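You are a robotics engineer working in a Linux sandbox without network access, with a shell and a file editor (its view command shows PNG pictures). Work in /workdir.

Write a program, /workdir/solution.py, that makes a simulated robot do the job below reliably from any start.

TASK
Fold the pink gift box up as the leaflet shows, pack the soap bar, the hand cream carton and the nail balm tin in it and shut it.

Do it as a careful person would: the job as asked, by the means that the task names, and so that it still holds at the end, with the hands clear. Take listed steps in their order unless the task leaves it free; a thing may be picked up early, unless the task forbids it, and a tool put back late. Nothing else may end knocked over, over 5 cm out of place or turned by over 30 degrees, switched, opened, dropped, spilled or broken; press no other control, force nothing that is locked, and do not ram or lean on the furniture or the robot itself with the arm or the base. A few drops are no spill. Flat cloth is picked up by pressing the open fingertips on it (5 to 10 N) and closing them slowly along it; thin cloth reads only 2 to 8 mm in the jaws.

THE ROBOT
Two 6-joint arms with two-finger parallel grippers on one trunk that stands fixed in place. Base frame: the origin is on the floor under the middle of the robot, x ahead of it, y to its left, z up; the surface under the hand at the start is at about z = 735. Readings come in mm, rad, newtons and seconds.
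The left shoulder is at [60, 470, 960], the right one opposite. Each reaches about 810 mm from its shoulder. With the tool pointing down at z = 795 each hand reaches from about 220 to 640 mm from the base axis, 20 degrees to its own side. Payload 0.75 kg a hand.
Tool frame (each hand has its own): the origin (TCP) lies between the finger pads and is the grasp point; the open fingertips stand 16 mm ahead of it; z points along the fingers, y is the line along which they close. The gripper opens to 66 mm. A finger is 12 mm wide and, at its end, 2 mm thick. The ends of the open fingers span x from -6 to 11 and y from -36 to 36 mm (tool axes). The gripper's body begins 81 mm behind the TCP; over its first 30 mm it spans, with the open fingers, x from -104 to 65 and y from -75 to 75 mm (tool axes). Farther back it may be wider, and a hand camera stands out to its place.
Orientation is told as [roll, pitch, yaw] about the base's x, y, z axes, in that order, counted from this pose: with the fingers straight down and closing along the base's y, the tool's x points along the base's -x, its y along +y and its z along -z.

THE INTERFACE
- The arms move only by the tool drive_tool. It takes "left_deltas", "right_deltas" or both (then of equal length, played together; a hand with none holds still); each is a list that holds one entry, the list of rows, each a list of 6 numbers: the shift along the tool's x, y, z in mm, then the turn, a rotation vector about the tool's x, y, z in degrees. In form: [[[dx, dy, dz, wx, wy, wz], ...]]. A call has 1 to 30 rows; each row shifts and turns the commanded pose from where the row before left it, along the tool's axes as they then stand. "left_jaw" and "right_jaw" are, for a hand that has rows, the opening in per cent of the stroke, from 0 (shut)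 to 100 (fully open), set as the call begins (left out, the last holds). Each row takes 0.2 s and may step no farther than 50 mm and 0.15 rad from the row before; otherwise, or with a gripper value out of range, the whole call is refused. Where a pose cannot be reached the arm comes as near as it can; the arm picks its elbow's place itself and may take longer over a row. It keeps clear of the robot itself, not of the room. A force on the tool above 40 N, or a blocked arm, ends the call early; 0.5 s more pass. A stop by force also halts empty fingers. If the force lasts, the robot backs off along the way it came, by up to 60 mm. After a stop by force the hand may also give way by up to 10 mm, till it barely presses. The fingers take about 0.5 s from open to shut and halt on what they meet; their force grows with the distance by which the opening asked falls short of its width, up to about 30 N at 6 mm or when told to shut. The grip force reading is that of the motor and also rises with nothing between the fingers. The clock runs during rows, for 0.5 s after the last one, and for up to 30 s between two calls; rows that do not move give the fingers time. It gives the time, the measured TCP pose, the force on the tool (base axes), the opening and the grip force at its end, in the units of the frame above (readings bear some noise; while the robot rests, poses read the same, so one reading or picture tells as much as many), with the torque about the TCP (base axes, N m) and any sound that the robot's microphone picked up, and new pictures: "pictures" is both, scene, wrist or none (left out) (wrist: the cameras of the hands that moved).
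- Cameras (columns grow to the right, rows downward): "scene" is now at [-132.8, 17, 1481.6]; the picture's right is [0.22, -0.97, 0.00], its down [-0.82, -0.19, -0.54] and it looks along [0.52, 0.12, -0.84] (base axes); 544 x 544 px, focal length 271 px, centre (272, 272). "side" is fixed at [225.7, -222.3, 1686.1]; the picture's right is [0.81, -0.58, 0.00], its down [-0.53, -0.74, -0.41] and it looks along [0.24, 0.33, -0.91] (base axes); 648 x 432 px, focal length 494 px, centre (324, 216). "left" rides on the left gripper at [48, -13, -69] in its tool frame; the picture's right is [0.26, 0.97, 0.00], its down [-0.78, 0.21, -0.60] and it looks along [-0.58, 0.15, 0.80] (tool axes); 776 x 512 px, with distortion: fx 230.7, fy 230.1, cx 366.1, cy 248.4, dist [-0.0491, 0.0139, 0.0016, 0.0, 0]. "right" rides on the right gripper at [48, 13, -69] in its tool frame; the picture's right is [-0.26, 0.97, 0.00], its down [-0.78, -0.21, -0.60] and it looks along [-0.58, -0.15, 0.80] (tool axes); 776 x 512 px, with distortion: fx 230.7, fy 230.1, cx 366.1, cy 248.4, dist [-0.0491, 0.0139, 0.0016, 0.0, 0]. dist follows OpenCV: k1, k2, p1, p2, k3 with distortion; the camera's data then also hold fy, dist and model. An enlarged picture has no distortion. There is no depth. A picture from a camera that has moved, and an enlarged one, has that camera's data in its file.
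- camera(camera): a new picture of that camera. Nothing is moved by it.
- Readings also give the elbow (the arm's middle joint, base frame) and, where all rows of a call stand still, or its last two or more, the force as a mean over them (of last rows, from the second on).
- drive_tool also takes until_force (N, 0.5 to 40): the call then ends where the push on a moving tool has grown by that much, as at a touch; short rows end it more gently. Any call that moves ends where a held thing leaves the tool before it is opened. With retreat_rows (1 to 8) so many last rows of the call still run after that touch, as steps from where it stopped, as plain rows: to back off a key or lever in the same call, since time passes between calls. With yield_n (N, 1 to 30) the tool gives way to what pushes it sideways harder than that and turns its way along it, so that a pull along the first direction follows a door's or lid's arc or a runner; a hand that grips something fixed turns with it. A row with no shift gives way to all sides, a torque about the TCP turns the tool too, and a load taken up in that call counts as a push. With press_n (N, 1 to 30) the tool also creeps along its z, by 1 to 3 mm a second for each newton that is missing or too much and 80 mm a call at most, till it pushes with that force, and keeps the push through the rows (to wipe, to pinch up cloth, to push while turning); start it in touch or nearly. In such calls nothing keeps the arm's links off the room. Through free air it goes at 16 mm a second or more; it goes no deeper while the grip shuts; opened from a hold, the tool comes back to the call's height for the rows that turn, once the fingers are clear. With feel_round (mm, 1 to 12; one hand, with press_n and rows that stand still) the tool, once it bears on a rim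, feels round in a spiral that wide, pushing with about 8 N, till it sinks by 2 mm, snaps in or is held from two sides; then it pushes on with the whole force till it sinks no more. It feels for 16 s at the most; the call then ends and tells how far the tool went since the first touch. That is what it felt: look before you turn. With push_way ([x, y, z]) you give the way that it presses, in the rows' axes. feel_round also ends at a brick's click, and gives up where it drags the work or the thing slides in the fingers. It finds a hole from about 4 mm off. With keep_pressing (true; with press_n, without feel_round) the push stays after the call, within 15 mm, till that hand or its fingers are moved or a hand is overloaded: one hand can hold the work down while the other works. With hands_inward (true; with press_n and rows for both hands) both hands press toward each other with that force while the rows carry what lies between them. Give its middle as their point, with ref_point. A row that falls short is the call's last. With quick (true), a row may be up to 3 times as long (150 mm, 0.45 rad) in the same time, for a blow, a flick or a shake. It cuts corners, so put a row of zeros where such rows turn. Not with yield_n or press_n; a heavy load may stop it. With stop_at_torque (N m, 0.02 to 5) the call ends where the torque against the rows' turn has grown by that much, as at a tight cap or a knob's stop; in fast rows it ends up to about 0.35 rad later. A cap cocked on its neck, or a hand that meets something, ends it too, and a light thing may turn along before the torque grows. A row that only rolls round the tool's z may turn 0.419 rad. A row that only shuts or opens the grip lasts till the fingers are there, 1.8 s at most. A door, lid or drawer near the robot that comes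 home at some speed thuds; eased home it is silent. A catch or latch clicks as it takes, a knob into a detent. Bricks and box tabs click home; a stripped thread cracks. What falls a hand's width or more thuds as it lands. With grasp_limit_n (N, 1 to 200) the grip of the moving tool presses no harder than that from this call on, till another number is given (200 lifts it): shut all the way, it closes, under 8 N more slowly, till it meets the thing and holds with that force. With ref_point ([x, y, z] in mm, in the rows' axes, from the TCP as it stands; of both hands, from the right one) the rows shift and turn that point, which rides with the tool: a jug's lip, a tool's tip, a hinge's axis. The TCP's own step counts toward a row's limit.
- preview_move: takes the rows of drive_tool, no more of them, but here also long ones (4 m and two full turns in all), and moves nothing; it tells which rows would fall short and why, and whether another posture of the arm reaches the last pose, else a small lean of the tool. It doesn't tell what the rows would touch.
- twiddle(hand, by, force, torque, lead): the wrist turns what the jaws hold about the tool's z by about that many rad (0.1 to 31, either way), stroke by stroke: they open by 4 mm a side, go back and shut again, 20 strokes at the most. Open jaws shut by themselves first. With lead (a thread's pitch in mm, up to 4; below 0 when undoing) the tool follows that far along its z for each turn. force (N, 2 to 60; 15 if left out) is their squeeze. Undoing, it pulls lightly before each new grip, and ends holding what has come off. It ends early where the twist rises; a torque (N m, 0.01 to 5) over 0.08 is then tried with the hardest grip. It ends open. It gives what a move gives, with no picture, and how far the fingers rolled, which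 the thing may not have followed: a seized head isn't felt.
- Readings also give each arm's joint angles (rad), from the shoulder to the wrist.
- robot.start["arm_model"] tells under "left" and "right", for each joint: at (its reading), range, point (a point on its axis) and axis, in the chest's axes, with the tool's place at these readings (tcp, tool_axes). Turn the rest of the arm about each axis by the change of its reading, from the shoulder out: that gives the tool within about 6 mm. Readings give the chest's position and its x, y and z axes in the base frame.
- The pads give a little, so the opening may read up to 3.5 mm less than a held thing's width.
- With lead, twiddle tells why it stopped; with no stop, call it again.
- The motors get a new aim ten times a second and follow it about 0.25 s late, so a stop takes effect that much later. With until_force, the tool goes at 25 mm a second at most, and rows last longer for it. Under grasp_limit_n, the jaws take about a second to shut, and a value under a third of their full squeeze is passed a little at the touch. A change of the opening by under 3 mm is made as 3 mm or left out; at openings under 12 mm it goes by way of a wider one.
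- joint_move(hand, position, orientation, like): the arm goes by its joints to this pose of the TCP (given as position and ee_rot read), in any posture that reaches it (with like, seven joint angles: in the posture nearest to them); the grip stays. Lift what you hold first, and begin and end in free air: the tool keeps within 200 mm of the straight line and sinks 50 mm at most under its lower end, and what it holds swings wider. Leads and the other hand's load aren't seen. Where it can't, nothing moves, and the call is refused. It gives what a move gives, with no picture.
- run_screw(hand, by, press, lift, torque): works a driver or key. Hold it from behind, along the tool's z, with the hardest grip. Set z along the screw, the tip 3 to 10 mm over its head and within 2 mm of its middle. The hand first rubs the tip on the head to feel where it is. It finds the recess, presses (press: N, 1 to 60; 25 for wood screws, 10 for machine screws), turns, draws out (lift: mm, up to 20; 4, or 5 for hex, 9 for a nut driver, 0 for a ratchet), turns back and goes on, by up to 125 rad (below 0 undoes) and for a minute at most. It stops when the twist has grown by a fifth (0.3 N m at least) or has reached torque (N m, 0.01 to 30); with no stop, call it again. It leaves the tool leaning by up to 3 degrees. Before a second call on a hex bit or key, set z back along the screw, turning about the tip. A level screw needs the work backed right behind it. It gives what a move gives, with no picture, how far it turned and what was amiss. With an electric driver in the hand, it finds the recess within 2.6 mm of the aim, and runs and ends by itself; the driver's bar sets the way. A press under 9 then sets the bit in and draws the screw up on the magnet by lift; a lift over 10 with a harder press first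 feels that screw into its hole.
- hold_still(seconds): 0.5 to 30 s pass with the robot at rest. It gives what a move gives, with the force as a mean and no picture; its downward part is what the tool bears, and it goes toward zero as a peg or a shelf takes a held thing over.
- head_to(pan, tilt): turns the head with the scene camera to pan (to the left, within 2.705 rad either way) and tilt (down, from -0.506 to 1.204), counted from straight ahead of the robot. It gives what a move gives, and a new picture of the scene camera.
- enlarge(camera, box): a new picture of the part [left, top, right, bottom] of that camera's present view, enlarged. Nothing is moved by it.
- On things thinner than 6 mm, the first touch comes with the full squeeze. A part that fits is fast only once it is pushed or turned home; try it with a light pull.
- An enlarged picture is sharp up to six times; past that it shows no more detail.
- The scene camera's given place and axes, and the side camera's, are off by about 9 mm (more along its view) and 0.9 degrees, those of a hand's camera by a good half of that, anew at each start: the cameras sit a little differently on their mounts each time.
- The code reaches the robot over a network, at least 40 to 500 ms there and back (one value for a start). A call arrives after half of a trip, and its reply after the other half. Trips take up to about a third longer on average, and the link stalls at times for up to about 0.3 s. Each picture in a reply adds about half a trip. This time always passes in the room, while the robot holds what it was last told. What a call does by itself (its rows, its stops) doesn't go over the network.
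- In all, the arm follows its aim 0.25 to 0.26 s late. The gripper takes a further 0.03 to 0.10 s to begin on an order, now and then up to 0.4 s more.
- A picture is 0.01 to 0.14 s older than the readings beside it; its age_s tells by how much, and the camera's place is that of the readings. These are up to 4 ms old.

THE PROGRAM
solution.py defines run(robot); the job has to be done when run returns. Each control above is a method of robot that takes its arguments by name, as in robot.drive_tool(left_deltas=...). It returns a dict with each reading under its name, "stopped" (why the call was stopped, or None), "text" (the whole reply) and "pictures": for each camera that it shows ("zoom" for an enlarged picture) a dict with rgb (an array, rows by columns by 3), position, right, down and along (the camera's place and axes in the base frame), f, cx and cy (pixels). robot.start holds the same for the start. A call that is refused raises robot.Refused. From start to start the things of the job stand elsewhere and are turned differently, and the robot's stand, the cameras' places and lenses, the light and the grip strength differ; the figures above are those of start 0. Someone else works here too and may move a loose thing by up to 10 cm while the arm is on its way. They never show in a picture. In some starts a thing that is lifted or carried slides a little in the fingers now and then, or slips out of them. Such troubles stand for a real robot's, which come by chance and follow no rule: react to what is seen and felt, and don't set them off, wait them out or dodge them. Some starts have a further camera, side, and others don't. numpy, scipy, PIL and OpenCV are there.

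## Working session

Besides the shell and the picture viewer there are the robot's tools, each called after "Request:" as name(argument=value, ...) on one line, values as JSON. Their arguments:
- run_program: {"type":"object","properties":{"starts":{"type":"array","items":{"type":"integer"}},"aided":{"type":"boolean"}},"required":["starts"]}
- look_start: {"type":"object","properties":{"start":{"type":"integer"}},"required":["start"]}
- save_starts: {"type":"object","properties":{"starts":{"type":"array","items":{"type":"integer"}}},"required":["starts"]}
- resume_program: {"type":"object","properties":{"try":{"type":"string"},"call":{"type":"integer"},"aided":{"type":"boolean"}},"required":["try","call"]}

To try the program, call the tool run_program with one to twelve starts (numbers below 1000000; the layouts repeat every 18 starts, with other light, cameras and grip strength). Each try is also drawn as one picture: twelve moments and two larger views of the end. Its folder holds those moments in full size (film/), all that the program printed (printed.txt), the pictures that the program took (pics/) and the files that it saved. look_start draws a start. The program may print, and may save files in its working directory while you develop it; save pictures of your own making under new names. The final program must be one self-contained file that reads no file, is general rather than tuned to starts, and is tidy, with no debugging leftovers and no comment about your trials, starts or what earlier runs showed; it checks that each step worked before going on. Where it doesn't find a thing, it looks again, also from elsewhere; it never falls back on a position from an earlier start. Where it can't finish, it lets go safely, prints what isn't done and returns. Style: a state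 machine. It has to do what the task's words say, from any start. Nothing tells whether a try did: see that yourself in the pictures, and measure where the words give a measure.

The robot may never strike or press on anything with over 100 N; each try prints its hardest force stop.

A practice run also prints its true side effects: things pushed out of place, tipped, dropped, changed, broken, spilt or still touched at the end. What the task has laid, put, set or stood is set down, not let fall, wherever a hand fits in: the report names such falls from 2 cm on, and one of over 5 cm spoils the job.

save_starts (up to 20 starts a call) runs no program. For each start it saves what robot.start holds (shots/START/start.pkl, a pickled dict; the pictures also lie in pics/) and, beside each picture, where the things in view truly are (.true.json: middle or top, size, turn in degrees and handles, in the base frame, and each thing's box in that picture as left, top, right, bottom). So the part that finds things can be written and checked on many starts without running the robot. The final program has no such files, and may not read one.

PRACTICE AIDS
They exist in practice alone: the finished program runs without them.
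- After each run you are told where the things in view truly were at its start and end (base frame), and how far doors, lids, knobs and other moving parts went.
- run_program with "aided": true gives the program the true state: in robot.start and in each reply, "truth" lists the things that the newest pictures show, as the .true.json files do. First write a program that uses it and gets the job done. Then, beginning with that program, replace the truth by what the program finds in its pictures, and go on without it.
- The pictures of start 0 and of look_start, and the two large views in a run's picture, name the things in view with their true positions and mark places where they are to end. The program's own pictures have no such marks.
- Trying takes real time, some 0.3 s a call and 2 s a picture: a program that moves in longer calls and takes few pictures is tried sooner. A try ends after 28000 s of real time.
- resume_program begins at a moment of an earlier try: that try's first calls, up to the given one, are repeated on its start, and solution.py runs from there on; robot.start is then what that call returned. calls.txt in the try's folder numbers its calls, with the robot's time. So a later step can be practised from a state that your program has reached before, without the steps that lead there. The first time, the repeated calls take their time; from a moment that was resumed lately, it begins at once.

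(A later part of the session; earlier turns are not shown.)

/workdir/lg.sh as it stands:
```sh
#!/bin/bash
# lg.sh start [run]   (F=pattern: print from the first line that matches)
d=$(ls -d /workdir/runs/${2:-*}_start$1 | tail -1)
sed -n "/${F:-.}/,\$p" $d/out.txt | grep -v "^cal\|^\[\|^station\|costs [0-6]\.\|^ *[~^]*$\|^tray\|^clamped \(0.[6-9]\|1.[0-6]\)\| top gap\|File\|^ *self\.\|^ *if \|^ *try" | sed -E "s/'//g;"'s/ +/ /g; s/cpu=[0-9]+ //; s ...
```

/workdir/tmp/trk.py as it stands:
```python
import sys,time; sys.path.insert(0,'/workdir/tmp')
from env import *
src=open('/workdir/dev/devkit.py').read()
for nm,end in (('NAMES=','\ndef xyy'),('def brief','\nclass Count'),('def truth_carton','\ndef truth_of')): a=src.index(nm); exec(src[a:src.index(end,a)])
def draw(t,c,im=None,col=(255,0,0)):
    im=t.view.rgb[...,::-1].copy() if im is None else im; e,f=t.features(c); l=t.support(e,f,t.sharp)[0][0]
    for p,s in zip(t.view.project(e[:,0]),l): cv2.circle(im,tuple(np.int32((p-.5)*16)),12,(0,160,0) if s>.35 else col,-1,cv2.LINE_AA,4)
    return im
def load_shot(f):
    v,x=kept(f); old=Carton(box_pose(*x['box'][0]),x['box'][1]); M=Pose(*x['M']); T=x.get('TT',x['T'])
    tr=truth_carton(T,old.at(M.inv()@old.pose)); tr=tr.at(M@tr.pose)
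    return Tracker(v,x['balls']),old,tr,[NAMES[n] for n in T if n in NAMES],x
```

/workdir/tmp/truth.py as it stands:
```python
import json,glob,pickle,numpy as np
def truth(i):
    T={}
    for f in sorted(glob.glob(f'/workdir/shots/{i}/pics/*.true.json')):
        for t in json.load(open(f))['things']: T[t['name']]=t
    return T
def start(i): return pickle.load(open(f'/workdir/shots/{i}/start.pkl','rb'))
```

```bash
cd /workdir && cat dev/devkit.py dev/e1.py dev/e2.py; cat tmp/env.py
```

```text
import pickle,time,traceback
np.set_printoptions(suppress=True,linewidth=200,precision=1)
OUT=open('out.txt','w')
def say(*a): print(*[round(float(x),1) if isinstance(x,(float,np.floating)) else x for x in a],file=OUT); OUT.flush()
Motion.say=lambda s,*a:None if a[0]=='search' and float(a[-1])>0.35 and s.robot.n>60 else say(*a)
NAMES={'pink gift box '+k:v for k,v in {'left side':'left','right side':'right','front wall':'front','wall top':'rim','inner wall':'inner','back wall':'back','lid':'lid','lid flap':'flap','left lid wing':'left wing','right lid wing':'right wing','left front ear':'left front ear','right front ear':'right front ear','left back ear':'left back ear','right back ear':'right back ear'}.items()}
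def xyy(p): return np.r_[p.p[:2],bearing_of(p.R[:,0])]
def brief(ang): return ' '.join(f"{''.join(w[0] for w in k.split()) if ' ' in k else k[:3]}={ang[k]:.0f}" for k in PANELS if abs(ang.get(k,0))>1.5)
class Count:
    def __init__(s,r,n=0): s._r=r; s.n=n; s.start=r.start; s.Refused=r.Refused; s.last=r.start; s.T={t['name']:t for t in r.start.get('truth',[])}; s.clock=0
    def __getattr__(s,k):
        f=getattr(s._r,k)
        def g(**kw):
            s.n+=1; r=s.last=f(**kw); s.clock=r.get('clock',s.clock)
            s.T.update({t['name']:t for t in r.get('truth') or []})
            if r.get('heard'): say('SOUND',s.n,r['heard'])
            if r.get('stopped') or 'out of reach' in r.get('text',''): say('HALT',s.n,r['stopped'],[l for l in r['text'].split('\n') if 'reach' in l])
            return r
        return g
def _plain(o,memo,skip=('robot','reply','rgb','smooth','light','pink')):
    if isinstance(o,dict): return {'__d':[(_plain(k,memo,skip),_plain(v,memo,skip)) for k,v in o.items()]}
    if isinstance(o,(list,tuple)): return type(o)(_plain(v,memo,skip) for v in o)
    if type(o).__name__ in globals() and hasattr(o,'__dict__') and not isinstance(o,np.ndarray):
        if id(o) in memo: return {'__r':id(o)}
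        memo[id(o)]=1
        return {'__c':type(o).__name__,'id':id(o),'v':_plain({k:v for k,v in o.__dict__.items() if k not in skip},memo,skip)}
    return o
def _build(o,memo):
    if isinstance(o,dict):
        if '__d' in o: return {_build(k,memo):_build(v,memo) for k,v in o['__d']}
        if '__r' in o: return memo[o['__r']]
        x=memo[o['id']]=object.__new__(globals()[o['__c']]); x.__dict__.update(_build(o['v'],memo)); return x
    if isinstance(o,(list,tuple)): return type(o)(_build(v,memo) for v in o)
    return o
def dump(m,name):
    import zlib
    open(f'ck_{name}_{m.robot.n}.pkl','wb').write(zlib.compress(pickle.dumps(_plain({k:(np.uint8(np.minimum(v,40)) if k=='brink' else v) for k,v in m.__dict__.items() if k not in('robot','reply')},{}))))
def resume(cls,robot):
    import base64,zlib
    m=cls.__new__(cls); m.__dict__.update(_build(pickle.loads(zlib.decompress(base64.b64decode(CK))),{})); m.robot=Count(robot,CKN); return m
def keep(name,view,extra=None):
    d={k:getattr(view,k) for k in('focal','centre','dist')}; d.update(p=view.pose.p,R=view.pose.R,png=cv2.imencode('.png',view.rgb)[1],extra=extra)
    open(name+'.pkl','wb').write(pickle.dumps(d))
def report(s,plans):
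    s.what=plans[0].move.what; s.tally=getattr(s,'tally',[])+[s.what]
    if s.tally.count(s.what)>(12 if 'move the box'==s.what else 4 if isinstance(plans[0].move,Fold) else 2): raise RuntimeError('too many tries')
    for p in plans: say('  ',s.robot.n,'t=%d'%s.robot.clock,'cpu=%d'%time.process_time(),p.move.what,p.arm.side,p.cost+p.tightness,{k:v for k,v in p.way.__dict__.items() if np.isscalar(v) and k!='effort'},p.way.poses[1](TIP).round().astype(int),p.way.poses[1].R[:2,2])
Motion.report=report
Motion.measured=Motion.probe=Motion.seen=lambda s,*a:None
def why(j,move,place,n=2):
    say('why',move.what,'squeeze',j.free(place(move.swept)))
    for side in move.sides:
        arm=j.arms[side]; costs,paths,elbows=j.reach(move,place,arm); rows=[]
        for i in np.argsort(costs)[:min(150,np.isfinite(costs).sum())]:
            p=Plan(arm,move,move.ways[i],place,paths[i],elbows[i],costs[i]); T=[]
            for pose,gap,bulk,st in zip(p.way.poses,p.way.gaps,p.bulk,move.stages):
                fa=bulk[-7:]
                T.append([pose(BODY_POINTS)[:,2].min()-6,j.free((place@pose)(hand_points(round(gap))),move.meets)-4,j.free(fa)-FOREARM+5,hand_distance(pose,gap,st.shunned)*2-2,hand_distance(pose,gap,st.everything,False)-4,cdist(fa,place(st.everything[::8])).min(initial=120)-FOREARM])
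            rows.append((np.min(T),p,np.array(T)))
        say(' ',side,'reachable',np.isfinite(costs).sum(),'of',len(costs))
        for r,p,T in sorted(rows,key=lambda x:-x[0])[:n]: say('   ',p.cost,p.way.poses[1](TIP),p.way.poses[1].R[:,2],'table,fix,forefix,finger,body,fore',T.min(0),T.argmin(0))
def truth_carton(T,old):
    ang={NAMES[n]:t['now'] for n,t in T.items() if n in NAMES}; b=T.get('pink gift box')
    c=Carton(Pose(),{**old.angles,**ang}); obs=[]
    if b: c.angles['floor']=c.angles['back'] if b['tilt']>10 and abs(b['tilt']-c.angles['back'])<4 else 0
    for n,t in T.items():
        k=NAMES.get(n,'')
        if k in('front','back','lid','left','right') or 'ear' in k:
            o=np.array(PANELS[k][3]); obs.append((c.frame(k)(vec(*(o.min(0)+o.max(0))/2,0)),vec(*t['centre'])))
    if len(obs)<2: return c.at(old.pose)
    A,B=np.array(obs).swapaxes(0,1)
    return c.at(box_pose(*least_squares(lambda x:(box_pose(*x)(A)-B)[:,:2].ravel(),xyy(old.pose)).x))
def truth_of(reply): return {t['name']:t for t in reply.get('truth') or []}
def probe(s,arm,*tag):
    gap,force=arm.gap,s.carton.pose.R.T@arm.force
    s.robot.camera(camera=arm.side)
    T=truth_of(s.robot.last); b=T.get('pink gift box'); inv=s.carton.pose.inv()@s.M
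    say('    ',*tag,'gap',gap,'F',force,'|',b and (inv(b['centre']),b['tilt']),brief({NAMES[n]:t['now'] for n,t in T.items() if n in NAMES}),
        [(n[:4],(arm.true_pose().inv()@s.M)(t['centre']),round((t['yaw']-bearing_of(arm.true_pose().R[:,1]))%180-90),t['tilt']) for n,t in T.items() if 'gift' not in n and np.linalg.norm(s.M(t['centre'])-arm.true_pose().p)<60])
class Aided(Job):
    M=None
    probe=probe
    def shot(s,view,name,**extra):
        keep(f'{name}_{s.robot.n:04d}',view,dict(T=truth_of(s.robot.last),M=(s.M.p,s.M.R),balls=[s.bulk(a) for a in s.arms.values()],box=(xyy(s.carton.pose),s.carton.angles),**extra))
    def seen(s,t,best,guesses):
        T=truth_of(s.robot.last)
        if s.M is None: s.M=s.carton.pose@truth_carton(T,s.carton).pose.inv()
        s.shot(t.view,'look',what=getattr(s,'what',''),guesses=[(xyy(g.pose),g.angles) for g in guesses],best=(xyy(best.pose),best.angles))
        true=truth_carton(T,best.at(s.M.inv()@best.pose)); true=true.at(s.M@true.pose)
        say('  -> moved',xyy(guesses[0].pose.inv()@best.pose),'%.2f'%t.agreement(best),brief({k:v for k,v in best.angles.items() if abs(v-guesses[-1].angles[k])>3}),*(['| err',xyy(true.pose.inv()@best.pose),brief({k:d for k in PANELS if abs(d:=best.angles[k]-true.angles[k])>3})] if T else []))
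    def hovered(s,t,found,shift):
        s.shot(t.view,'hover',what=s.what); T=truth_of(s.robot.last); true=s.M@truth_carton(T,found.at(s.M.inv()@found.pose)).pose
        if shift>1.2 or t.agreement(found)<0.7: say('    hover',len(t.features(found)[0]),'%.2f'%t.agreement(found),xyy(s.carton.pose.inv()@found.pose),'err',xyy(true.inv()@found.pose))
    def measured(s,g,view,guess,fits):
        t=truth_of(s.robot.last).get(g.name); M=s.M or Pose(); hand=view.size[0]>600
        if s.M: s.shot(view,'gift',name_=g.name,guess=(guess.p,guess.R),stance=g.stance,laden=any(a.laden for a in s.arms.values()))
        sh,st,p=max(fits,key=lambda f:f[0])
        say('     hand' if hand else '     scene',g.name[:4],*['%.2f'%f[0] for f in fits[:2]],*(['in box',xyy(s.carton.pose.inv()@p)] if s.is_in_box(p) else []),*(['moved',(guess.inv()@p).p] if hand else []),
            *(['err',p((0,0,g.size[2]/2))-M(t['centre']),0 if g.round else (xyy(p)[2]-xyy(M)[2]-t['yaw']+90)%180-90,t['tilt']] if t else []))
def drive(j,state,stop=None,most=22):
    count={}; trouble=None
    while state and state.__name__!=stop:
        n=state.__name__; count[n]=count.get(n,0)+1
        if n!='survey' and not trouble: dump(j,n)
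        if count[n]>most: say('GIVING UP in',n); return
        try:
            if trouble and n!='survey': j.step_back(j.let_go())
            state,trouble=state(),None
            if n=='survey': j.look()
        except (Trouble,j.robot.Refused) as e:
            say('TROUBLE',j.robot.n,e); count[n]+=4; trouble=e
    say('END',j.robot.n,j.robot.clock,time.process_time())
def whyteam(j,move,place):
    say('at',xyy(place))
    for side in move.sides:
        arm=j.arms[side]; works=[p for p in j.rank(move,place,arm) if j.tightness(p)<99]
        for h,sl in move.helpers if works else ():
            hs=[p for p in j.rank(h,place,j.other(arm)) if j.tightness(p)<99]
            b=max([(apart(p.bulk,w.bulk[sl]),p,w) for p in hs for w in works[:12]],key=lambda k:k[0],default=None)
            say(' ',side,'works',len(works),min(w.cost+w.tightness for w in works),h.what,len(hs),b and (round(b[0],1),b[1].way.poses[1](TIP),b[1].way.poses[1].R[:,2],round(b[1].cost,1),b[2].way.poses[1].R[:,2]))
        if not works: say(' ',side,'no work; ranked',len(j.rank(move,place,arm)))
def run(robot):
    j=Aided(Count(robot))
    try: drive(j,j.survey)
    except Exception: say(traceback.format_exc()[-900:])
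def run(robot):
    j=Aided(Count(robot))
    try: drive(j,j.survey,stop='fold_side_walls'); j.tray.seen=False; j.find_things(); keep('wide',j.zoom(vec(500,0,TABLE),560))
    except Exception: say(traceback.format_exc()[-900:])
import sys,glob; sys.path.insert(0,'/workdir/tmp')
from truth import *
from viz import load,rect
for f in sorted(glob.glob('/workdir/src/[a-z]_*.py')): exec(compile(open(f).read(),f,'exec'))
np.set_printoptions(suppress=True,linewidth=200,precision=1)
POSES=np.load('/workdir/tmp/poses.npy')
def tpose(i): p=POSES[i%18]; return box_pose(p[0],p[1],np.degrees(p[2]))
def xyy(p): return np.r_[p.p[:2],np.degrees(np.arctan2(p.R[1,0],p.R[0,0]))]
def tile(ims,cols,path='/workdir/tmp/a.png'):
    ims=list(ims); ims+=[ims[0]*0]*(-len(ims)%cols)
    cv2.imwrite(path,np.vstack([np.hstack(ims[i:i+cols]) for i in range(0,len(ims),cols)]))
def kept(f):
    d=pickle.load(open(f,'rb')); R=d['R']
    v=View(dict(rgb=cv2.imdecode(d['png'],1),f=d['focal'][0],fy=d['focal'][1],cx=d['centre'][0],cy=d['centre'][1],dist=d['dist'],right=R[:,0],down=R[:,1],along=R[:,2],position=d['p'])); return v,d['extra']
def draw_layout(l,polys=(),tag=''):
    b=l['brink']; im=np.where(b[...,None]>0,255,(120,170,220)).astype(np.uint8)[::-1,::-1]; im=cv2.resize(im,None,fx=1.2,fy=1.2,interpolation=0).copy()
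    def px(P): P=np.asarray(P); return np.c_[(800-P[:,1])*0.3,(1000-P[:,0])*0.3].astype(np.int32)
    def poly(P,c): cv2.polylines(im,[px(P)],True,c,1)
    poly([(190,-700),(190,700)],(0,0,0)); poly(box_pose(*l['box'])(np.c_[OUTLINE,0*OUTLINE[:,0]]),(0,0,255))
    poly(box_pose(*l['easel'])([(-210,0,0),(210,0,0),(210,193,0),(-210,193,0)]),(90,90,90))
    for g in make_gifts()+[Tray()]: poly(box_pose(*l['things'][g.name])(g.corners[:20]),(0,140,0))
    for P,c in polys: poly(P,c)
    for y in (-200,0,200,400): cv2.circle(im,tuple(px([(190,y)])[0]),2+2*(y==0),(0,0,0),-1)
    im=im[60:275,45:375].copy(); cv2.putText(im,str(tag),(300,15),0,0.5,(255,0,0),1); im[0]=im[:,0]=0; return im
```

```bash
cd /workdir && for s in 27 19 25 18; do echo == $s; F="set the box upright costs" W=170 ./lg.sh $s | head -60; done
```

```text
== 27
 601 set box upright left 0.7 [86 33 65] [-0 -0.7]
 -> [2.7 0.5 0.4] 0.88 fla=50 | err [1.1 1.7 0] 
 scene nail 0.18 0.39 in box [68.5 -51.7 -179.7] err [-157.1 254.3 8.5] 57.4 0
 scene nail 0.42 -0.05 err [282.5 496 7] -38.7 0
picks [0.0 right 0 inf]
 613 pack hand cream carton right 1.3 [10 2 11] [0 0.3]
 hand hand 0.00 -0.15 moved [0 0 0] err [-39.1 -48.4 4] 1.0 0
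TROUBLE 615 hand cream carton is no longer where it was
 -> [0.2 0 0.1] 0.86 | err [1.3 1.8 0.1] 
 scene hand 0.88 err [0.9 -0.6 0] 0.1 0
 scene nail 0.10 0.04 err [239.3 -286.8 7] 86.6 0
 scene nail 0.44 0.06 err [283 494.9 7] -41.3 0
picks [0.0 right 0 inf]
 623 pack hand cream carton right 1.3 [10 2 11] [0 0.3]
 hand hand 0.90 moved [2.4 0.8 0] err [3.2 0.3 0] 0.3 0
 gripped gap 27.2 F [0.4 1.4 3.8] | [-1.5 -1.5 1] 0 bac=36 fla=50 lw=90 rw=93 [hand [5.3 0  12] 0 0 nail [2.4 53  13.2] -82 0]
 hand hand 0.70 in box [14.3 3.8 90.7] moved [2.7 -0.6 0.1] err [2.7 0.7 -3.3] 0.8 16
 seated gap 27.2 F [0.7 -5 3.6] | [-1.8 -5  1] 0 bac=36 [hand [1.5 0.8 11.5] -1 0]
 -> [-0.2 -3.1 -0.3] 0.87 | err [1.2 1.6 -0] 
 scene hand 0.92 in box [11.1 0.5 90.1] err [1.4 0.2 -0.5] 0.9 0
 scene nail 0.24 -0.08 in box [85.3 -39.2 92.1] err [-142.1 247.6 7] -36.1 0
 scene nail 0.41 0.06 err [279 487.9 7] -45.2 0
picks [0.0 right 0 inf]
pack soap bar costs 11.0
 650 move box left 0.1 [-86 0 37] [0 -0.2]
 -> [-1.1 0.7 0.7] 0.79 | err [0.5 1.3 -0.1] 
 scene hand 0.71 in box [9.2 0.5 88.9] err [0.9 0.7 -0.5] -0.7 0
 scene nail 0.10 0.04 err [235.4 -293.8 7] 81.6 0
 scene nail 0.44 0.08 err [279.2 487.3 7] -39.7 0
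picks [0.0 right 0 inf]
 663 pack soap bar right 1.0 [-40 2 11] [-0.3 0]
 hand soap 1.00 moved [1 -3.4 0] err [4.3 1.5 0] -0.0 0
 gripped gap 39.6 F [-0.1 0.1 1.2] | [-0.5 -1.7 1] 0 bac=36 lw=90 rw=93 [soap [4.3 -4.2 14] -1 0]
 hand soap 0.74 in box [-40.3 -4.9 -0.3] moved [-0 -0.6 -0] err [0.6 -0.1 -2.5] 0.1 15
 seated gap 39.6 F [-1.8 0.8 3.1] | [-0.3 -1.9 1] 0 bac=36 [soap [5.2 -1.2 13.2] -1 7 hand [-45.1 -2.3 2] 89 0]
 -> [-0.1 0 -0] 0.79 | err [0.4 1.3 -0.1] 
 scene hand 0.69 0.23 in box [9.1 0.4 88.9] err [0.6 0.8 3.5] -0.7 0
 scene soap 0.38 0.20 in box [-42 2.8 -0.5] err [2.8 1.1 9.5] -0.1 0
 scene soap 0.50 0.08 in box [-35.1 -12.3 89.7] err [-6.6 -12.5 9.5] -89.9 0
 scene nail 0.10 0.04 err [235.4 -293.8 7] 81.4 0
 scene nail 0.46 0.09 err [279.3 487.2 7] -32.7 0
picks [inf inf []]
TROUBLE 690 no hand reaches nail balm tin
 -> [0 0 -0] 0.78 | err [0.4 1.3 -0.1] 
 scene hand 0.72 in box [9.1 0.4 88.9] err [0.7 0.8 -0.5] -0.7 0
 scene soap 0.49 0.27 in box [-33.8 -10.9 89.2] err [-4.7 -12.9 9.5] 89.6 0
 scene nail 0.10 0.04 err [235.4 -293.8 7] 81.3 0
 scene nail 0.41 0.09 err [278.8 488.5 7] -44.7 0
picks [inf inf []]
TROUBLE 696 no hand reaches nail balm tin
 -> [0 -0 0] 0.78 | err [0.4 1.3 -0.1] 
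 scene hand 0.69 0.23 in box [9.1 0.4 89] err [0.6 0.8 3.5] -0.6 0
 scene soap 0.48 0.06 in box [-33.4 -10.3 89] err [-4.1 -13 9.5] 89.4 0
 scene nail 0.10 0.04 err [235.5 -293.8 7] 81.5 0
 scene nail 0.42 0.06 err [278.5 488.9 7] -48.2 0
picks [inf inf []]
TROUBLE 702 no hand reaches nail balm tin
GIVING UP in pack_gifts
== 19
set box upright costs inf
 639 move box left 0.2 [-86 32 65] [0 -0.6]
 -> [2.6 1.4 0.6] 0.85 |fla=4 lbe=-9
 649 set box upright left 0.4 [-86 32 65] [0 -0.6]
 -> [3.5 5.6 -0] 0.82 fla=41 | err [0.4 1.6 -0] 
picks [2.2 right -24 inf]
 659 pack hand cream carton right 2.4 [10 2 11] [0 0.5]
 hand hand 0.75 moved [-4.2 0.6 0] err [0.5 -4 0] 0.3 0
 gripped gap 27.7 F [-1 -0.2 0.3] | [-0.2 -1.7 1] 0 fla=42 lw=95 rw=95 [hand [0.8 0.5 13.2] -1 1]
 hand hand 0.79 in box [12.7 3 90.2] moved [-0.1 -0.3 0] err [1.2 -1.1 -0.8] -0.7 9
 seated gap 27.4 F [2.8 -4.7 2.2] | [-0  -1.7 1] 0 bac=35 [hand [2.9 0.3 14.4] -1 0]
 -> [-0.1 0.1 -0] 0.81 | err [0.2 1.3 -0.3] 
 scene hand 1.00 in box [10.7 2.6 89] err [2.2 0.8 -0.5] 0.0 0
picks [0.0 right 0 inf]
pack soap bar costs inf
 685 move box left 0.0 [-86 0 37] [0 0]
 -> [-0.7 1 0.7] 0.83 | err [0.6 1.9 -0.2] 
 scene hand 1.00 in box [8.3 2.2 88.9] err [2.3 0.7 -0.5] 0.2 0
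picks [0.0 right 0 inf]
 696 pack soap bar right 1.0 [-40 2 11] [-0.3 0]
 hand soap 0.00 -0.06 moved [0 0 0] err [-50.4 1.3 10] 1.1 0
TROUBLE 699 soap bar is no longer where it was
 -> [-0 0 -0] 0.85 | err [0.6 1.9 -0.2] 
 scene hand 1.00 in box [8.3 2.2 88.9] err [2.3 0.7 -0.5] 0.2 0
 scene soap 1.00 err [2 -0.2 0] 1.1 0
picks [0.3 right 12 inf]
 706 pack soap bar right 0.4 [-40 2 11] [-0.3 0]
 hand soap 1.00 moved [-1.2 2.4 0] err [2.6 -2.8 0] 0.0 0
 gripped gap 39.8 F [0.5 -4.7 1.1] | [-0.5 -2.3 1] 0 bac=35 fla=42 lw=95 rw=95 [soap [0.5 -1.3 14.5] -1 0]
 hand soap 0.71 in box [-38.6 0.6 -0.1] moved [-0.1 0.1 -0] err [0.7 1 1.5] 0.1 3
 seated gap 39.8 F [2.3 -2.6 2.4] | [-0.4 -2.4 1] 0 bac=35 [soap [2  0.4 15.9] -1 0 hand [-42.3 -2  3.4] 88 0]
 -> [-0.2 -0 -0.1] 0.85 | err [0.4 1.9 -0.2] 
 scene hand 0.69 0.60 in box [8.8 2.3 89.3] err [2.6 0.5 3.5] 0.5 0
 scene soap 0.68 0.53 in box [-35.9 5.1 -0.2] err [3.5 -0.6 9.5] 0.0 0
picks [0.5 right -16 inf]
 733 pack nail balm tin right 0.2 [50 2 11] [-0.1 0]
 hand nail 0.95 moved [-1.9 -3.8 0] err [-0.6 -2.9 0] 0 0
 gripped gap 39.1 F [0.1 -2.4 0.8] | [-0.3 -2.3 1] 0 bac=35 fla=42 rw=95 [nail [0.6 2.8 15] -49 0]
 hand nail 0.69 in box [52.4 -2.4 -179.5] moved [1.3 -0.5 0] err [3.5 0.3 1.2] 0 9
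 seated gap 39.1 F [0.8 -2.2 3.8] | [-0.2 -2.4 1] 0 bac=35 rw=95 [hand [-42.1 1  22.5] 88 0 nail [0.7 0.6 17.7] -51 1]
 -> [0.1 -0 0] 0.85 | err [0.5 1.9 -0.2] 
 scene hand 0.69 0.60 in box [8.7 2.3 89.4] err [2.6 0.4 3.5] 0.7 0
 scene soap 0.68 0.53 in box [-36 5.1 -0.1] err [3.5 -0.6 9.5] 0.1 0
 scene nail 0.82 in box [52.1 3.1 172.1] err [3.1 0.3 -0.5] 0 0
shut lid costs 7.9
 760 move box left 0.0 [-86 0 37] [0 0]
 -> [3.5 -0.6 -0.4] 0.88 | err [0.8 1.7 -0] 
 scene hand 0.66 0.60 in box [7.3 2.1 90.7] err [3.2 1 3.5] 0.8 0
 scene soap 0.69 0.66 in box [-37.9 4.4 -0.3] err [3.8 -0.6 9.5] -0.2 0
 scene nail 0.81 in box [49.7 2.6 163.5] err [2.6 0.4 -0.5] 0 0
 773 shut lid left 0.8 [0 222 65] [0 -0.3]
 773 pin right 1.9 [75 -29 59] [-0.6 0.4]
 773 tuck flap in right 0.5 [0 -97 86] [0 0.3]
 upright gap 0.0 F [0.3 -2.5 16.3] | [-0.5 -1.6 1] 0 bac=87 lid=4 fla=42 lw=95 rw=95
 ajar gap 0.0 F [0.6 -3.6 17.3] | [-0.5 -1.6 1] 0 bac=90 lid=53 fla=42 lw=95 rw=103
 ready gap 59.6 F [-0.4 1 0.3] | [-1.1 -2.9 1] 0 bac=90 lid=55 fla=42 lw=95 rw=95
 in gap 59.6 F [4.2 -15.9 2.8] | [-0.4 -0.8 1] 0 bac=84 lid=60 fla=79 lw=95 rw=95
 off gap 59.6 F [-0.6 4.8 -1.6] | [-0.4 -2.2 1] 0 bac=90 lid=71 fla=20 lw=95 rw=95
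 -> [0.2 1.4 -0] 0.80 bac=82 lid=51 fla=22 | err [1.2 3.4 0] fla=4
 scene hand 0.84 in box [9.2 2.1 90.4] err [5.7 0.5 -0.5] 0.5 0
== 25
 578 set box upright left 0.6 [86 33 65] [-0 -0.4]
 -> [4 3.9 -0.7] 0.78 |lbe=-3
picks [2.7 right 36 3.7 left 32]
 588 pack hand cream carton left 0.4 [10 2 11] [0 0.4]
 hand hand 1.00 moved [1.1 -0.4 0] err [2.5 1.3 0] 0.1 0
 gripped gap 28.2 F [0.5 0.6 0.3] | [-0.5 -1.3 1] 0 bac=36 rw=94 [hand [5.6 3.4 14.8] -4 0]
 hand hand 0.78 in box [4.7 4.1 -92.6] moved [0.3 -0.4 2.8] err [0.5 2.7 -0.8] 0.6 8
 seated gap 27.8 F [-3.2 0.6 0.9] | [-0.1 -1.5 1] 0 bac=36 [hand [2.8 0.3 11.9] -3 4]
 -> [-0.1 -0 0] 0.79 |
 scene hand 0.90 in box [14.4 0.5 -93.1] err [0.9 1.7 -0.5] 0.2 0
picks [5.6 left 36 inf]
 615 pack soap bar left 0.9 [-40 2 11] [-0.4 0]
 hand soap 0.00 -0.10 moved [0 0 0] err [58.3 9.5 10] -1.1 0
TROUBLE 617 soap bar is no longer where it was
 -> [0.1 -0 0] 0.79 |
 scene hand 0.90 in box [14.3 0.4 -93.2] err [0.9 1.7 -0.5] 0.1 0
 scene soap 1.00 err [0.8 0.7 0] -0.8 0
picks [2.6 left 32 11.5 right -44]
 624 pack soap bar left 0.6 [-40 2 11] [-0.3 0]
 hand soap 1.00 moved [0.8 0.9 0] err [1.7 1.5 0] 0.5 0
 gripped gap 40.6 F [-1.6 1.4 1.8] | [-0.5 -1.3 1] 0 bac=36 rw=94 [soap [0.1 0.7 14.3] 0 0]
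 hand soap 0.75 in box [-36.8 2.5 0.7] moved [2.2 0 0] err [1 2.7 -1.2] -0.1 16
 seated gap 39.6 F [-2.4 1.9 6.1] | [-0.2 -1.3 1] 0 bac=36 [soap [3.2 -2.7 13.5] 0 0 hand [-50.6 -4.1 -1.9] 86 0]
 -> [0.2 0 0.1] 0.79 |
 scene hand 0.84 in box [14 0.3 -93.5] err [0.7 1.6 -0.5] -0.1 0
 scene soap 1.00 in box [-41 1.5 -0.1] err [1.5 1.2 -0.5] -0.7 0
picks [2.9 right 36 inf]
pack nail balm tin costs inf
 651 move box left 0.0 [86 0 37] [-0 0]
 -> [-1.4 2.4 0.4] 0.81 rw=108 |
 scene hand 1.00 in box [12.3 0.3 -93.5] err [0.9 1.6 -0.5] -0.3 0
 scene soap 0.64 0.67 in box [-41.9 -0.4 -0.1] err [-0.1 0 9.5] 0.1 0
picks [2.9 right 36 inf]
 663 pack nail balm tin right 3.1 [50 2 11] [-0.1 0]
 hand nail 1.00 moved [2.9 -0.8 0] err [1.4 -0.5 0] 0 0
 gripped gap 39.0 F [0.8 -4.1 3.1] | [0.3 -0.7 1] 0 bac=36 fla=48 lw=95 rw=94 [nail [4.1 -1.6 12.2] -74 0]
 hand nail 0.65 in box [54.5 -0.5 0.1] moved [0.9 -0.9 0] err [-0.7 -1.9 -4.4] 0 28
 seated gap 38.8 F [3.7 -1.9 2] | [0.8 -0.7 1] 0 bac=36 rw=94 [hand [43.6 -1.5 14.9] 88 0 nail [6.3 0.3 10.1] -79 5]
 -> [0.1 -0 0] 0.80 |
 scene hand 0.92 in box [11.1 0.3 -92.6] err [0.6 0.7 -0.5] -0.4 0
 scene soap 0.62 0.65 in box [-41.9 -0.4 -0.1] err [-0.1 -0 9.5] 0.1 0
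 scene nail 0.75 in box [49.3 3.1 -3.4] err [1.7 1.3 -0.5] 0 0
shut lid costs inf
 689 move box left 0.0 [86 0 37] [-0 0]
 -> [-1.8 -3 0.4] 0.87 rw=97 | err [-0.1 1 -0] 
 scene hand 0.90 in box [12 0.4 -92.1] err [1.3 0.5 -0.5] 0.1 0
 scene soap 0.78 in box [-41.6 1.7 0.1] err [2.6 0.5 -0.5] 0.3 0
 scene nail 0.84 in box [50.5 3.3 -8.7] err [2.1 0.9 -0.5] 0 0
 703 shut lid left 0.8 [0 219 69] [0 -0.3]
 703 pin right 1.9 [75 -29 59] [-0.6 0.4]
 703 tuck flap in right 0.7 [0 -96 81] [0 0.3]
 upright gap 0.0 F [-1 -1.6 17.2] | [-0  -0.7 1] 0 bac=88 lid=4 fla=48 lw=95 rw=94
 ajar gap 0.0 F [0.6 -1.4 16] | [-0  -0.7 1] 0 bac=90 lid=55 fla=48 lw=95 rw=106
 ready gap 59.6 F [-0.5 0.5 0.5] | [0.6 -1.6 1] 0 bac=90 lid=56 fla=48 lw=95 rw=94
 in gap 59.6 F [3.9 -11.5 0.8] | [-0.1 -0.9 1] 0 bac=90 lid=55 fla=97 lw=95 rw=94
 off gap 59.6 F [-2.2 4.2 -1.4] | [0.6 -0.2 1] 0 bac=90 lid=75 fla=99 lw=94 rw=94
 -> [-0.3 -1 -0.4] 0.82 bac=90 lid=90 fla=90 lbe=81 lw=88 | err [0 1.1 0.1] lid=-3 lbe=-9 lw=-6
END 742 1717.8 161.7
== 18
 545 set box upright left 0.9 [-86 35 66] [0 -0.6]
 -> [2.1 0.2 0] 0.83 fla=51 | err [1.3 0.7 -0.2] 
picks [10.0 right -44 12.2 left -44]
 555 pack hand cream carton left 1.1 [10 2 11] [-0 -0.4]
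 hand hand 1.00 moved [-4.9 2.2 0] err [4.8 -2 0] 0.6 0
 gripped gap 27.3 F [-0.9 0.4 3.3] | [-0.9 -1  1] 0 bac=36 fla=52 rw=96 [hand [3.5 -0.6 12] 0 0]
 hand hand 0.70 in box [7.6 -3.1 -90.3] moved [7.3 1.1 0.1] err [0.5 -5 -5.1] -0.3 20
 seated gap 27.3 F [-3.3 0.7 1.1] | [-1.5 -3.8 1] 0 bac=36 [hand [-0.2 -1.6 13.3] 0 5]
 -> [-0.3 -3.1 -0.2] 0.83 | err [1.7 0.8 -0.2] 
 scene hand 0.88 in box [8.8 12.8 -90.1] err [1.4 0.8 -0.5] -0.2 0
picks [0.0 left 0 0.1 right -8]
 581 pack hand cream carton left 0.0 [-10 2 11] [0 0]
 hand hand 0.86 in box [8.4 11.5 -89.8] moved [1.3 -0.4 0] err [0.5 -0.1 -0.5] 0.1 0
 gripped gap 27.3 F [-1.6 1.2 2] | [-1.4 -0.7 1] 0 bac=36 [hand [3.8 1.3 13.4] 0 0]
 hand hand 0.84 in box [-7.4 3.1 -89.7] moved [-0.3 0.7 0.1] err [2.7 -0.3 -1.8] 0.2 1
 seated gap 27.3 F [1.3 -0.1 0.8] | [-1.3 -1  1] 0 bac=36 [hand [3.7 -1.6 13] 0 1]
 -> [-0 -0.2 0.1] 0.82 | err [1.7 0.7 -0.1] 
 scene hand 0.89 in box [-10.6 3.8 -89.9] err [2 0.2 -0.5] 0.1 0
picks [2.6 right 28 inf]
 608 pack soap bar right 0.9 [40 2 11] [0.3 -0]
 hand soap 1.00 moved [1.4 -4.4 0] err [5.1 1.4 0] 0.5 0
 gripped gap 40.6 F [-2.9 -4 3.2] | [-1.4 -0.5 1] 0 bac=36 fla=52 lw=96 rw=96 [soap [0.8 -3.5 11.9] 1 1]
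 hand soap 0.66 in box [41.5 -7 -179.7] moved [0.8 1.1 -0] err [3.2 -1 -0.1] 0.2 12
 seated gap 39.7 F [-0.1 -3.8 1.5] | [-1.4 -0.5 1] 0 bac=36 [soap [-0.1 1.2 14.1] 0 1 hand [-49.1 -0.1 -0.5] -90 0]
 -> [-0.2 -0 -0] 0.83 | err [1.5 0.7 -0.2] 
 scene hand 0.89 in box [-10.7 3.7 -90.3] err [1.7 0.2 -0.5] -0.3 0
 scene soap 0.53 0.15 in box [40.5 2.7 179.9] err [2 0.5 9.5] -0.1 0
picks [0.2 right -12 inf]
 635 pack nail balm tin right 0.5 [-50 2 11] [-0.3 0]
 hand nail 0.74 moved [3.6 1.8 0] err [3.5 2 0] 0 0
 gripped gap 38.9 F [-1.7 -3.3 2.7] | [-1.2 -0.5 1] 0 bac=36 rw=96 [nail [7  1.1 10.6] 35 0]
 hand nail 0.33 in box [-44.8 -3.1 -179.2] moved [-4.2 -0.3 0.5] err [2.5 0.4 -4.2] 0 3
 seated gap 38.9 F [0.2 0.1 0.6] | [-1  -0.5 1] 0 bac=36 lw=96 [hand [39  -2.8 2.7] -90 0 nail [1  0.8 12.3] 35 3]
 -> [0.3 0.1 0.1] 0.82 | err [1.8 0.7 -0] 
 scene hand 0.72 in box [-10.8 3.7 -90.1] err [1.9 0.2 -0.5] -0.0 0
 scene soap 0.51 0.15 in box [40.3 2.5 179.8] err [2.1 0.5 9.5] -0.1 0
 scene nail 0.03 -0.09 in box [-52.7 -1.9 179.9] err [-1.5 -0.3 10.5] -35.0 0
 scene nail 0.35 -0.02 in box [35.1 -39.6 15.9] err [57.2 -75.8 10.5] -19.0 0
 hand nail 0.39 0.08 in box [-51.6 0.7 27.3] moved [0.7 -2.6 1.5] err [0.7 1.4 10.5] -7.6 0
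 hand nail 0.45 0.01 in box [-51.2 0.7 34.2] moved [1 1.2 1.5] err [1.1 1.2 10.5] -0.7 0
shut lid costs inf
 673 move box left 0.1 [-86 0 37] [0 -0.2]
 -> [0.3 -1.2 -0.6] 0.82 |
 scene hand 0.44 0.27 in box [-11.5 2.9 -89.8] err [1.3 -0.1 3.5] 0.5 0
 scene soap 0.56 0.20 in box [39.2 2.4 179.9] err [1 0.9 9.5] -0.7 0
 scene nail 0.06 -0.09 in box [-56 3.4 36.9] err [-0 6.6 10.5] 2.2 0
 scene nail 0.19 0.25 err [472.6 360.1 9] -25.1 0
 hand nail 0.26 -0.05 in box [76.8 -29.5 101.2] moved [8.4 -6.1 1.5] err [71.5 -110.2 10.5] 66.6 0
 hand nail 0.21 -0.04 in box [60.9 -35.6 -3.7] moved [-7.2 4.8 1.5] err [55.9 -103.3 10.5] -38.3 0
search nail balm tin [780 -538 0] 0.35
 hand nail 0.00 -0.15 moved [0 0 0] err [479.1 -648.1 9] 9.9 0
 hand nail 0.24 0.13 in box [60 -37.1 16.4] moved [-8.9 4.3 1.5] err [54.2 -103.7 10.5] -18.2 0
search nail balm tin [780 -538 0] 0.35
 hand nail 0.00 -0.15 moved [0 0 0] err [479.1 -648.1 9] 9.9 0
TROUBLE 712 nail balm tin is nowhere to be seen
 -> [-0 0.1 -0] 0.83 | err [0.9 1 -0] 
 scene hand 0.56 0.30 in box [-11.7 3.1 -90.2] err [1.4 0.3 3.5] 0.1 0
 scene soap 0.59 0.20 in box [39.3 2.3 179.9] err [1.1 0.9 9.5] -0.7 0
 scene nail 0.08 -0.10 in box [-55.8 1.9 35.3] err [-0.8 5.4 10.5] 0.6 0
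 scene nail 0.20 0.25 err [472.7 360.1 9] -25.0 0
```

```bash
cd /workdir && cat tmp/g5.py; cat src/k_watch.py; sed -n '/^class View/,/^def steepest/p' src/a_base.py; ls runs/050_start27 | head -30; ls runs/050_start27/pics | wc -l
```

```text
import sys; sys.path.insert(0,'/workdir/tmp')
from trk import *
ims=[]
for f,k in (('peer_0656',2),('hand_left_0678',2),('look_0680',2),('look_0680',1)):
    v,x=kept(f'/workdir/runs/048_start5/{f}.pkl'); g=make_gifts()[k]; t=x['T'][g.name]; c=Carton(box_pose(*x['box'][0]),x['box'][1])
    tr=Pose(*x['M'])@Pose(t['centre'][:2]+[t['foot_top_z'][0]],turn(UP,t['yaw'])); q,sh=g.fit(v,tr,LYING,c)
    uv=v.project(q(g.corners)); m=uv.mean(0); s=150/np.ptp(uv,axis=0).max(); A=np.c_[s*np.eye(2),110-s*(m-.5)]
    for im in (v.rgb[...,::-1],np.uint8(127*(1+g.shade(v,np.linalg.norm(q.p-v.pose.p))))[...,None].repeat(3,2)):
        im=cv2.warpAffine(im,A,(220,220))
        for p in (uv-m)*s+110: cv2.circle(im,tuple(np.int32(p)),1,(255,0,0),-1)
        ims.append(im)
tile(ims,4)


# ---------------------------------------------------------------- looking

# Where a hand looks at the flat blank from: place in the box frame, lean away from the shoulder, lean aside, roll.
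VIEWPOINTS = [((0, 90, 190), 15, 0, 0), ((-30, 60, 110), 20, 0, -60), ((10, 90, 120), 10, 25, 60),
              ((-50, 60, 110), 10, -25, 0), ((0, 130, 100), -5, 0, 0), ((50, 40, 120), 32, 12, 25)]


class Watcher(Planner):
    """Takes pictures and brings the arms and all cameras into one frame."""

    def __init__(self, robot):
        super().__init__(robot)
        self.head = View(robot.start["pictures"]["scene"])
        self.head_error = Pose()
        self.guesses = []
        for arm in self.arms.values():
            arm.lens = View(robot.start["pictures"][arm.side])

    def turn_head(self, pan, tilt):
        self.head = View(self.note(self.robot.head_to(pan=pan, tilt=tilt))["pictures"]["scene"])

    def zoom(self, point, reach):
        """An enlarged scene picture that shows `reach` mm round a point, less the dark platform that would overexpose it."""
        pose = self.head_error @ self.head.pose
        left, top, right, bottom = self.head.window(point, reach, pose)
        deck = self.head.project([(DECK_FRONT, point[1] + aside, DECK) for aside in (-reach, reach)], pose)[:, 1].max()
        rise = np.clip(bottom - deck - 2, 0, top)
        return View(self.enlarged("scene", (left, top - rise, right, bottom - rise)), pose)

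    def enlarged(self, camera, box):
        return self.robot.enlarge(camera=camera, box=[int(edge) for edge in box])["pictures"]["zoom"]

    def glance(self, arm):
        """The upper half of a hand camera's view, joined from two crops: the dark fingers would overexpose the whole."""
        focal, centre, size = 300.0, vec(520, 345), (1080, 380)
        colours = weights = 1e-6
        for box in ((0, 0, 420, 277), (356, 0, 776, 277)):
            picture = self.enlarged(arm.side, box)
            scale = focal / picture["f"]
            warp = np.c_[scale * np.eye(2), centre - 0.5 - scale * (vec(picture["cx"], picture["cy"]) - 0.5)]
            weight = np.float32(np.bartlett(picture["rgb"].shape[1])[:, None] * np.ones(picture["rgb"].shape))
            colours = colours + cv2.warpAffine(weight * picture["rgb"], warp, size)
            weights = weights + cv2.warpAffine(weight, warp, size)
        return View({**picture, "rgb": np.uint8(colours / weights), "f": focal, "cx": centre[0], "cy": centre[1]},
                    arm.camera_pose())

    def peer(self, arm, point, reach):
        """An enlarged picture of a hand camera that shows `reach` mm round a point."""
        pose = arm.camera_pose()
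        return View(self.enlarged(arm.side, arm.lens.window(point, reach, pose)), pose)

    def tracker(self, carton, reach=250):
        points = carton.points()
        middle = np.maximum((points.min(0) + points.max(0)) / 2, (DECK_FRONT + 160, -np.inf, 0))
        return Tracker(self.zoom(middle, reach), [self.bulk(arm) for arm in self.arms.values()])

    def look(self):
        """Finds the box again: as the last move should have left it, as it was before, or somewhere round there."""
        guesses = self.guesses or [self.carton]
        belief = Belief(guesses)
        for reach in (380, 380, 480):
            tracker = self.tracker(guesses[0])
            best = tracker.best([tracker.fit(guess, belief) for guess in guesses], belief)
            best = best.bent(LOCKED) if best.angles["front"] > 83 else best  # only the tabs can hold it that steep
            self.seen(tracker, best, guesses)
            if tracker.agreement(best) > 0.6:
                self.carton, self.guesses = best, []
                return
            tracker = self.tracker(guesses[0], reach)
            guesses = sorted((tracker.refine(tracker.slide(guess, reach / 3, reach / 48), []) for guess in guesses),
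                             key=tracker.score, reverse=True)
        raise Trouble("the box can't be made out")

    def sight_blank(self, view):
        """A camera's pose in the frame of the flat blank with its weight, or None."""
        fits = [(box, *fit_flat(view, box, (30, 20, 12, 6, 3, 3))) for box in (self.carton.pose, find_blank(view)[0]) if box]
        box, pose, weight, count = max(fits, key=lambda fit: fit[3])
        self.say([fit[3] for fit in fits])
        return (box.inv() @ pose, weight) if count > 60 else None

    def visit(self, arm, point, away, aside, roll):
        """Takes a hand to a viewpoint, or as near to it as it reaches well."""
        bearing = bearing_of(point - arm.pivots[1])
        ways = []
        for back in range(-60, 300, 30):
            R = turn(UP, bearing) @ turn((1, 0, 0), aside) @ turn((0, 1, 0), -away - back / 10) \
                @ turn(UP, arm.sign * roll) @ TOOL_DOWN
            pose = tool_pose(point - back * pointing(bearing), R)
            ways.append(Way([self.carton.pose.inv() @ pose], FULL_GAP, (back / 80) ** 2))
        plans = self.team(Move("look", ways, [Stage.of(self.box)], sides=[arm.side]), self.carton.pose)[1]
        for plan in plans:
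            self.travel(arm, plan.path[0], FULL_GAP)
        return bool(plans)

    def fit_arms(self, sightings, guess):
        """Fits both arms' errors and the blank's place to the cameras' poses over the blank."""
        arms = list(self.arms.values())

        def unpack(x):
            box = guess.nudged(vec(20 * x[0], 20 * x[1], 0, 0, 0, 0.025 * x[2]))
            return box, dict(zip(arms, x[3:].reshape(2, -1) * ERROR_SPREAD))

        def misfit(x):
            box, errors = unpack(x)
            return np.concatenate([weight @ arm.camera_pose(q, errors[arm]).twist_to(box @ pose)
                                   for arm, q, pose, weight in sightings] + [x])
        start = np.concatenate([guess.twist_to(self.carton.pose)[[0, 1, 5]] / (20, 20, 0.025)]
                               + [arm.errors / ERROR_SPREAD for arm in arms])
        fit = least_squares(misfit, start, loss="soft_l1", f_scale=2.0, max_nfev=10)
        box, errors = unpack(fit.x)
        self.carton = Carton(box)
        for arm in arms:
            arm.errors = errors[arm]
        return np.sqrt((fit.fun[:6 * len(sightings)].reshape(-1, 6) ** 2).mean(1))

    def calibrate(self):
        """Measures the arms and the scene camera against the flat blank; tells whether all of it agrees."""
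        guess, sightings = self.carton.pose, []
        for arm in self.arms.values():
            for spot, *angles in VIEWPOINTS:
                sighting = self.visit(arm, self.carton.pose(vec(arm.sign, 1, 1) * spot), *angles) and self.sight_blank(view := self.glance(arm))
                if sighting:
                    sightings.append((arm, arm.q, *sighting))
                    misses = self.fit_arms(sightings, guess)
                    self.say("cal", arm.side, view.pose.twist_to(self.carton.pose @ sighting[0])[:3], misses)
            self.park(arm)
            if sightings and misses.max() > 3:
                del sightings[misses.argmax()]
                misses = self.fit_arms(sightings, guess)
            if sum(sighting[0] is arm for sighting in sightings) < 4:
                return False
        view = self.zoom(self.carton.pose((0, 70, 0)), 250)
        sighting = self.sight_blank(view)
        if sighting:
            self.head_error = self.carton.pose @ sighting[0] @ view.pose.inv()
        return bool(sighting) and misses.max() < 4
class View:
    """A picture with its lens and its place (axes: right, down, along)."""

    def __init__(self, picture, pose=None):
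        self.rgb = picture["rgb"]
        self.size = self.rgb.shape[1::-1]
        self.focal = vec(picture["f"], picture.get("fy", picture["f"]))
        self.centre = vec(picture["cx"], picture["cy"])
        self.dist = picture.get("dist")
        axes = np.c_[picture["right"], picture["down"], picture["along"]]
        self.pose = pose or Pose(picture["position"], Rotation.from_matrix(axes).as_matrix())
        self.smooth = cv2.GaussianBlur(self.rgb.astype(np.float32), (0, 0), 0.8)
        self.light = self.smooth.mean(2)
        self.pink = self.tint(vec(1, -2, 1) / 3)

    def tint(self, weights):
        """A difference of the colour channels, apart from brightness."""
        return self.smooth @ np.float32(weights) / (self.light + 10)

    def project(self, points, pose=None):
        pose = pose or self.pose
        local = (np.asarray(points, float) - pose.p) @ pose.R
        xy = local[..., :2] / np.maximum(local[..., 2:], 1.0)
        if self.dist is not None:
            k1, k2, p1, p2, _ = self.dist
            x, y = xy[..., 0], xy[..., 1]
            r2 = x * x + y * y
            gain = 1 + k1 * r2 + k2 * r2 * r2
            xy = np.stack([x * gain + 2 * p1 * x * y + p2 * (r2 + 2 * x * x),
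                           y * gain + 2 * p2 * x * y + p1 * (r2 + 2 * y * y)], -1)
        return xy * self.focal + self.centre

    def shows(self, points, pose=None, margin=2):
        pose = pose or self.pose
        local = (np.asarray(points, float) - pose.p) @ pose.R
        uv = self.project(points, pose)
        ahead = np.linalg.norm(local, axis=-1) < 2.6 * local[..., 2]
        return ahead & (uv > margin).all(-1) & (uv < np.array(self.size) - margin).all(-1)

    def window(self, point, reach, pose):
        """The part of the picture that shows `reach` mm round a point."""
        size = np.array(self.size)
        half = size / size[1] * np.clip(reach * self.focal[0] / max(1, (point - pose.p) @ pose.R[:, 2]), 40, size[1] / 2)
        middle = np.clip(self.project(point, pose), half, size - half)
        return np.r_[middle - half, middle + half]

    @staticmethod
    def sample(image, uv):
        return map_coordinates(image, [uv[..., 1] - 0.5, uv[..., 0] - 0.5], order=1, mode="nearest")
calls.txt
ck_fold_back_wall_392.pkl
ck_fold_back_wall_408.pkl
ck_fold_ears_175.pkl
ck_fold_ears_198.pkl
ck_fold_ears_222.pkl
ck_fold_ears_233.pkl
ck_fold_ears_257.pkl
ck_fold_ears_281.pkl
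ck_fold_front_wall_281.pkl
ck_fold_front_wall_293.pkl
ck_fold_front_wall_308.pkl
ck_fold_front_wall_320.pkl
ck_fold_front_wall_350.pkl
ck_fold_front_wall_392.pkl
ck_fold_side_walls_111.pkl
ck_fold_side_walls_144.pkl
ck_fold_side_walls_175.pkl
ck_fold_side_walls_50.pkl
ck_fold_side_walls_80.pkl
ck_fold_wings_and_flap_408.pkl
ck_fold_wings_and_flap_442.pkl
ck_fold_wings_and_flap_454.pkl
ck_fold_wings_and_flap_487.pkl
ck_fold_wings_and_flap_499.pkl
ck_fold_wings_and_flap_534.pkl
ck_fold_wings_and_flap_567.pkl
ck_fold_wings_and_flap_601.pkl
ck_pack_gifts_613.pkl
ck_pack_gifts_650.pkl
416
```

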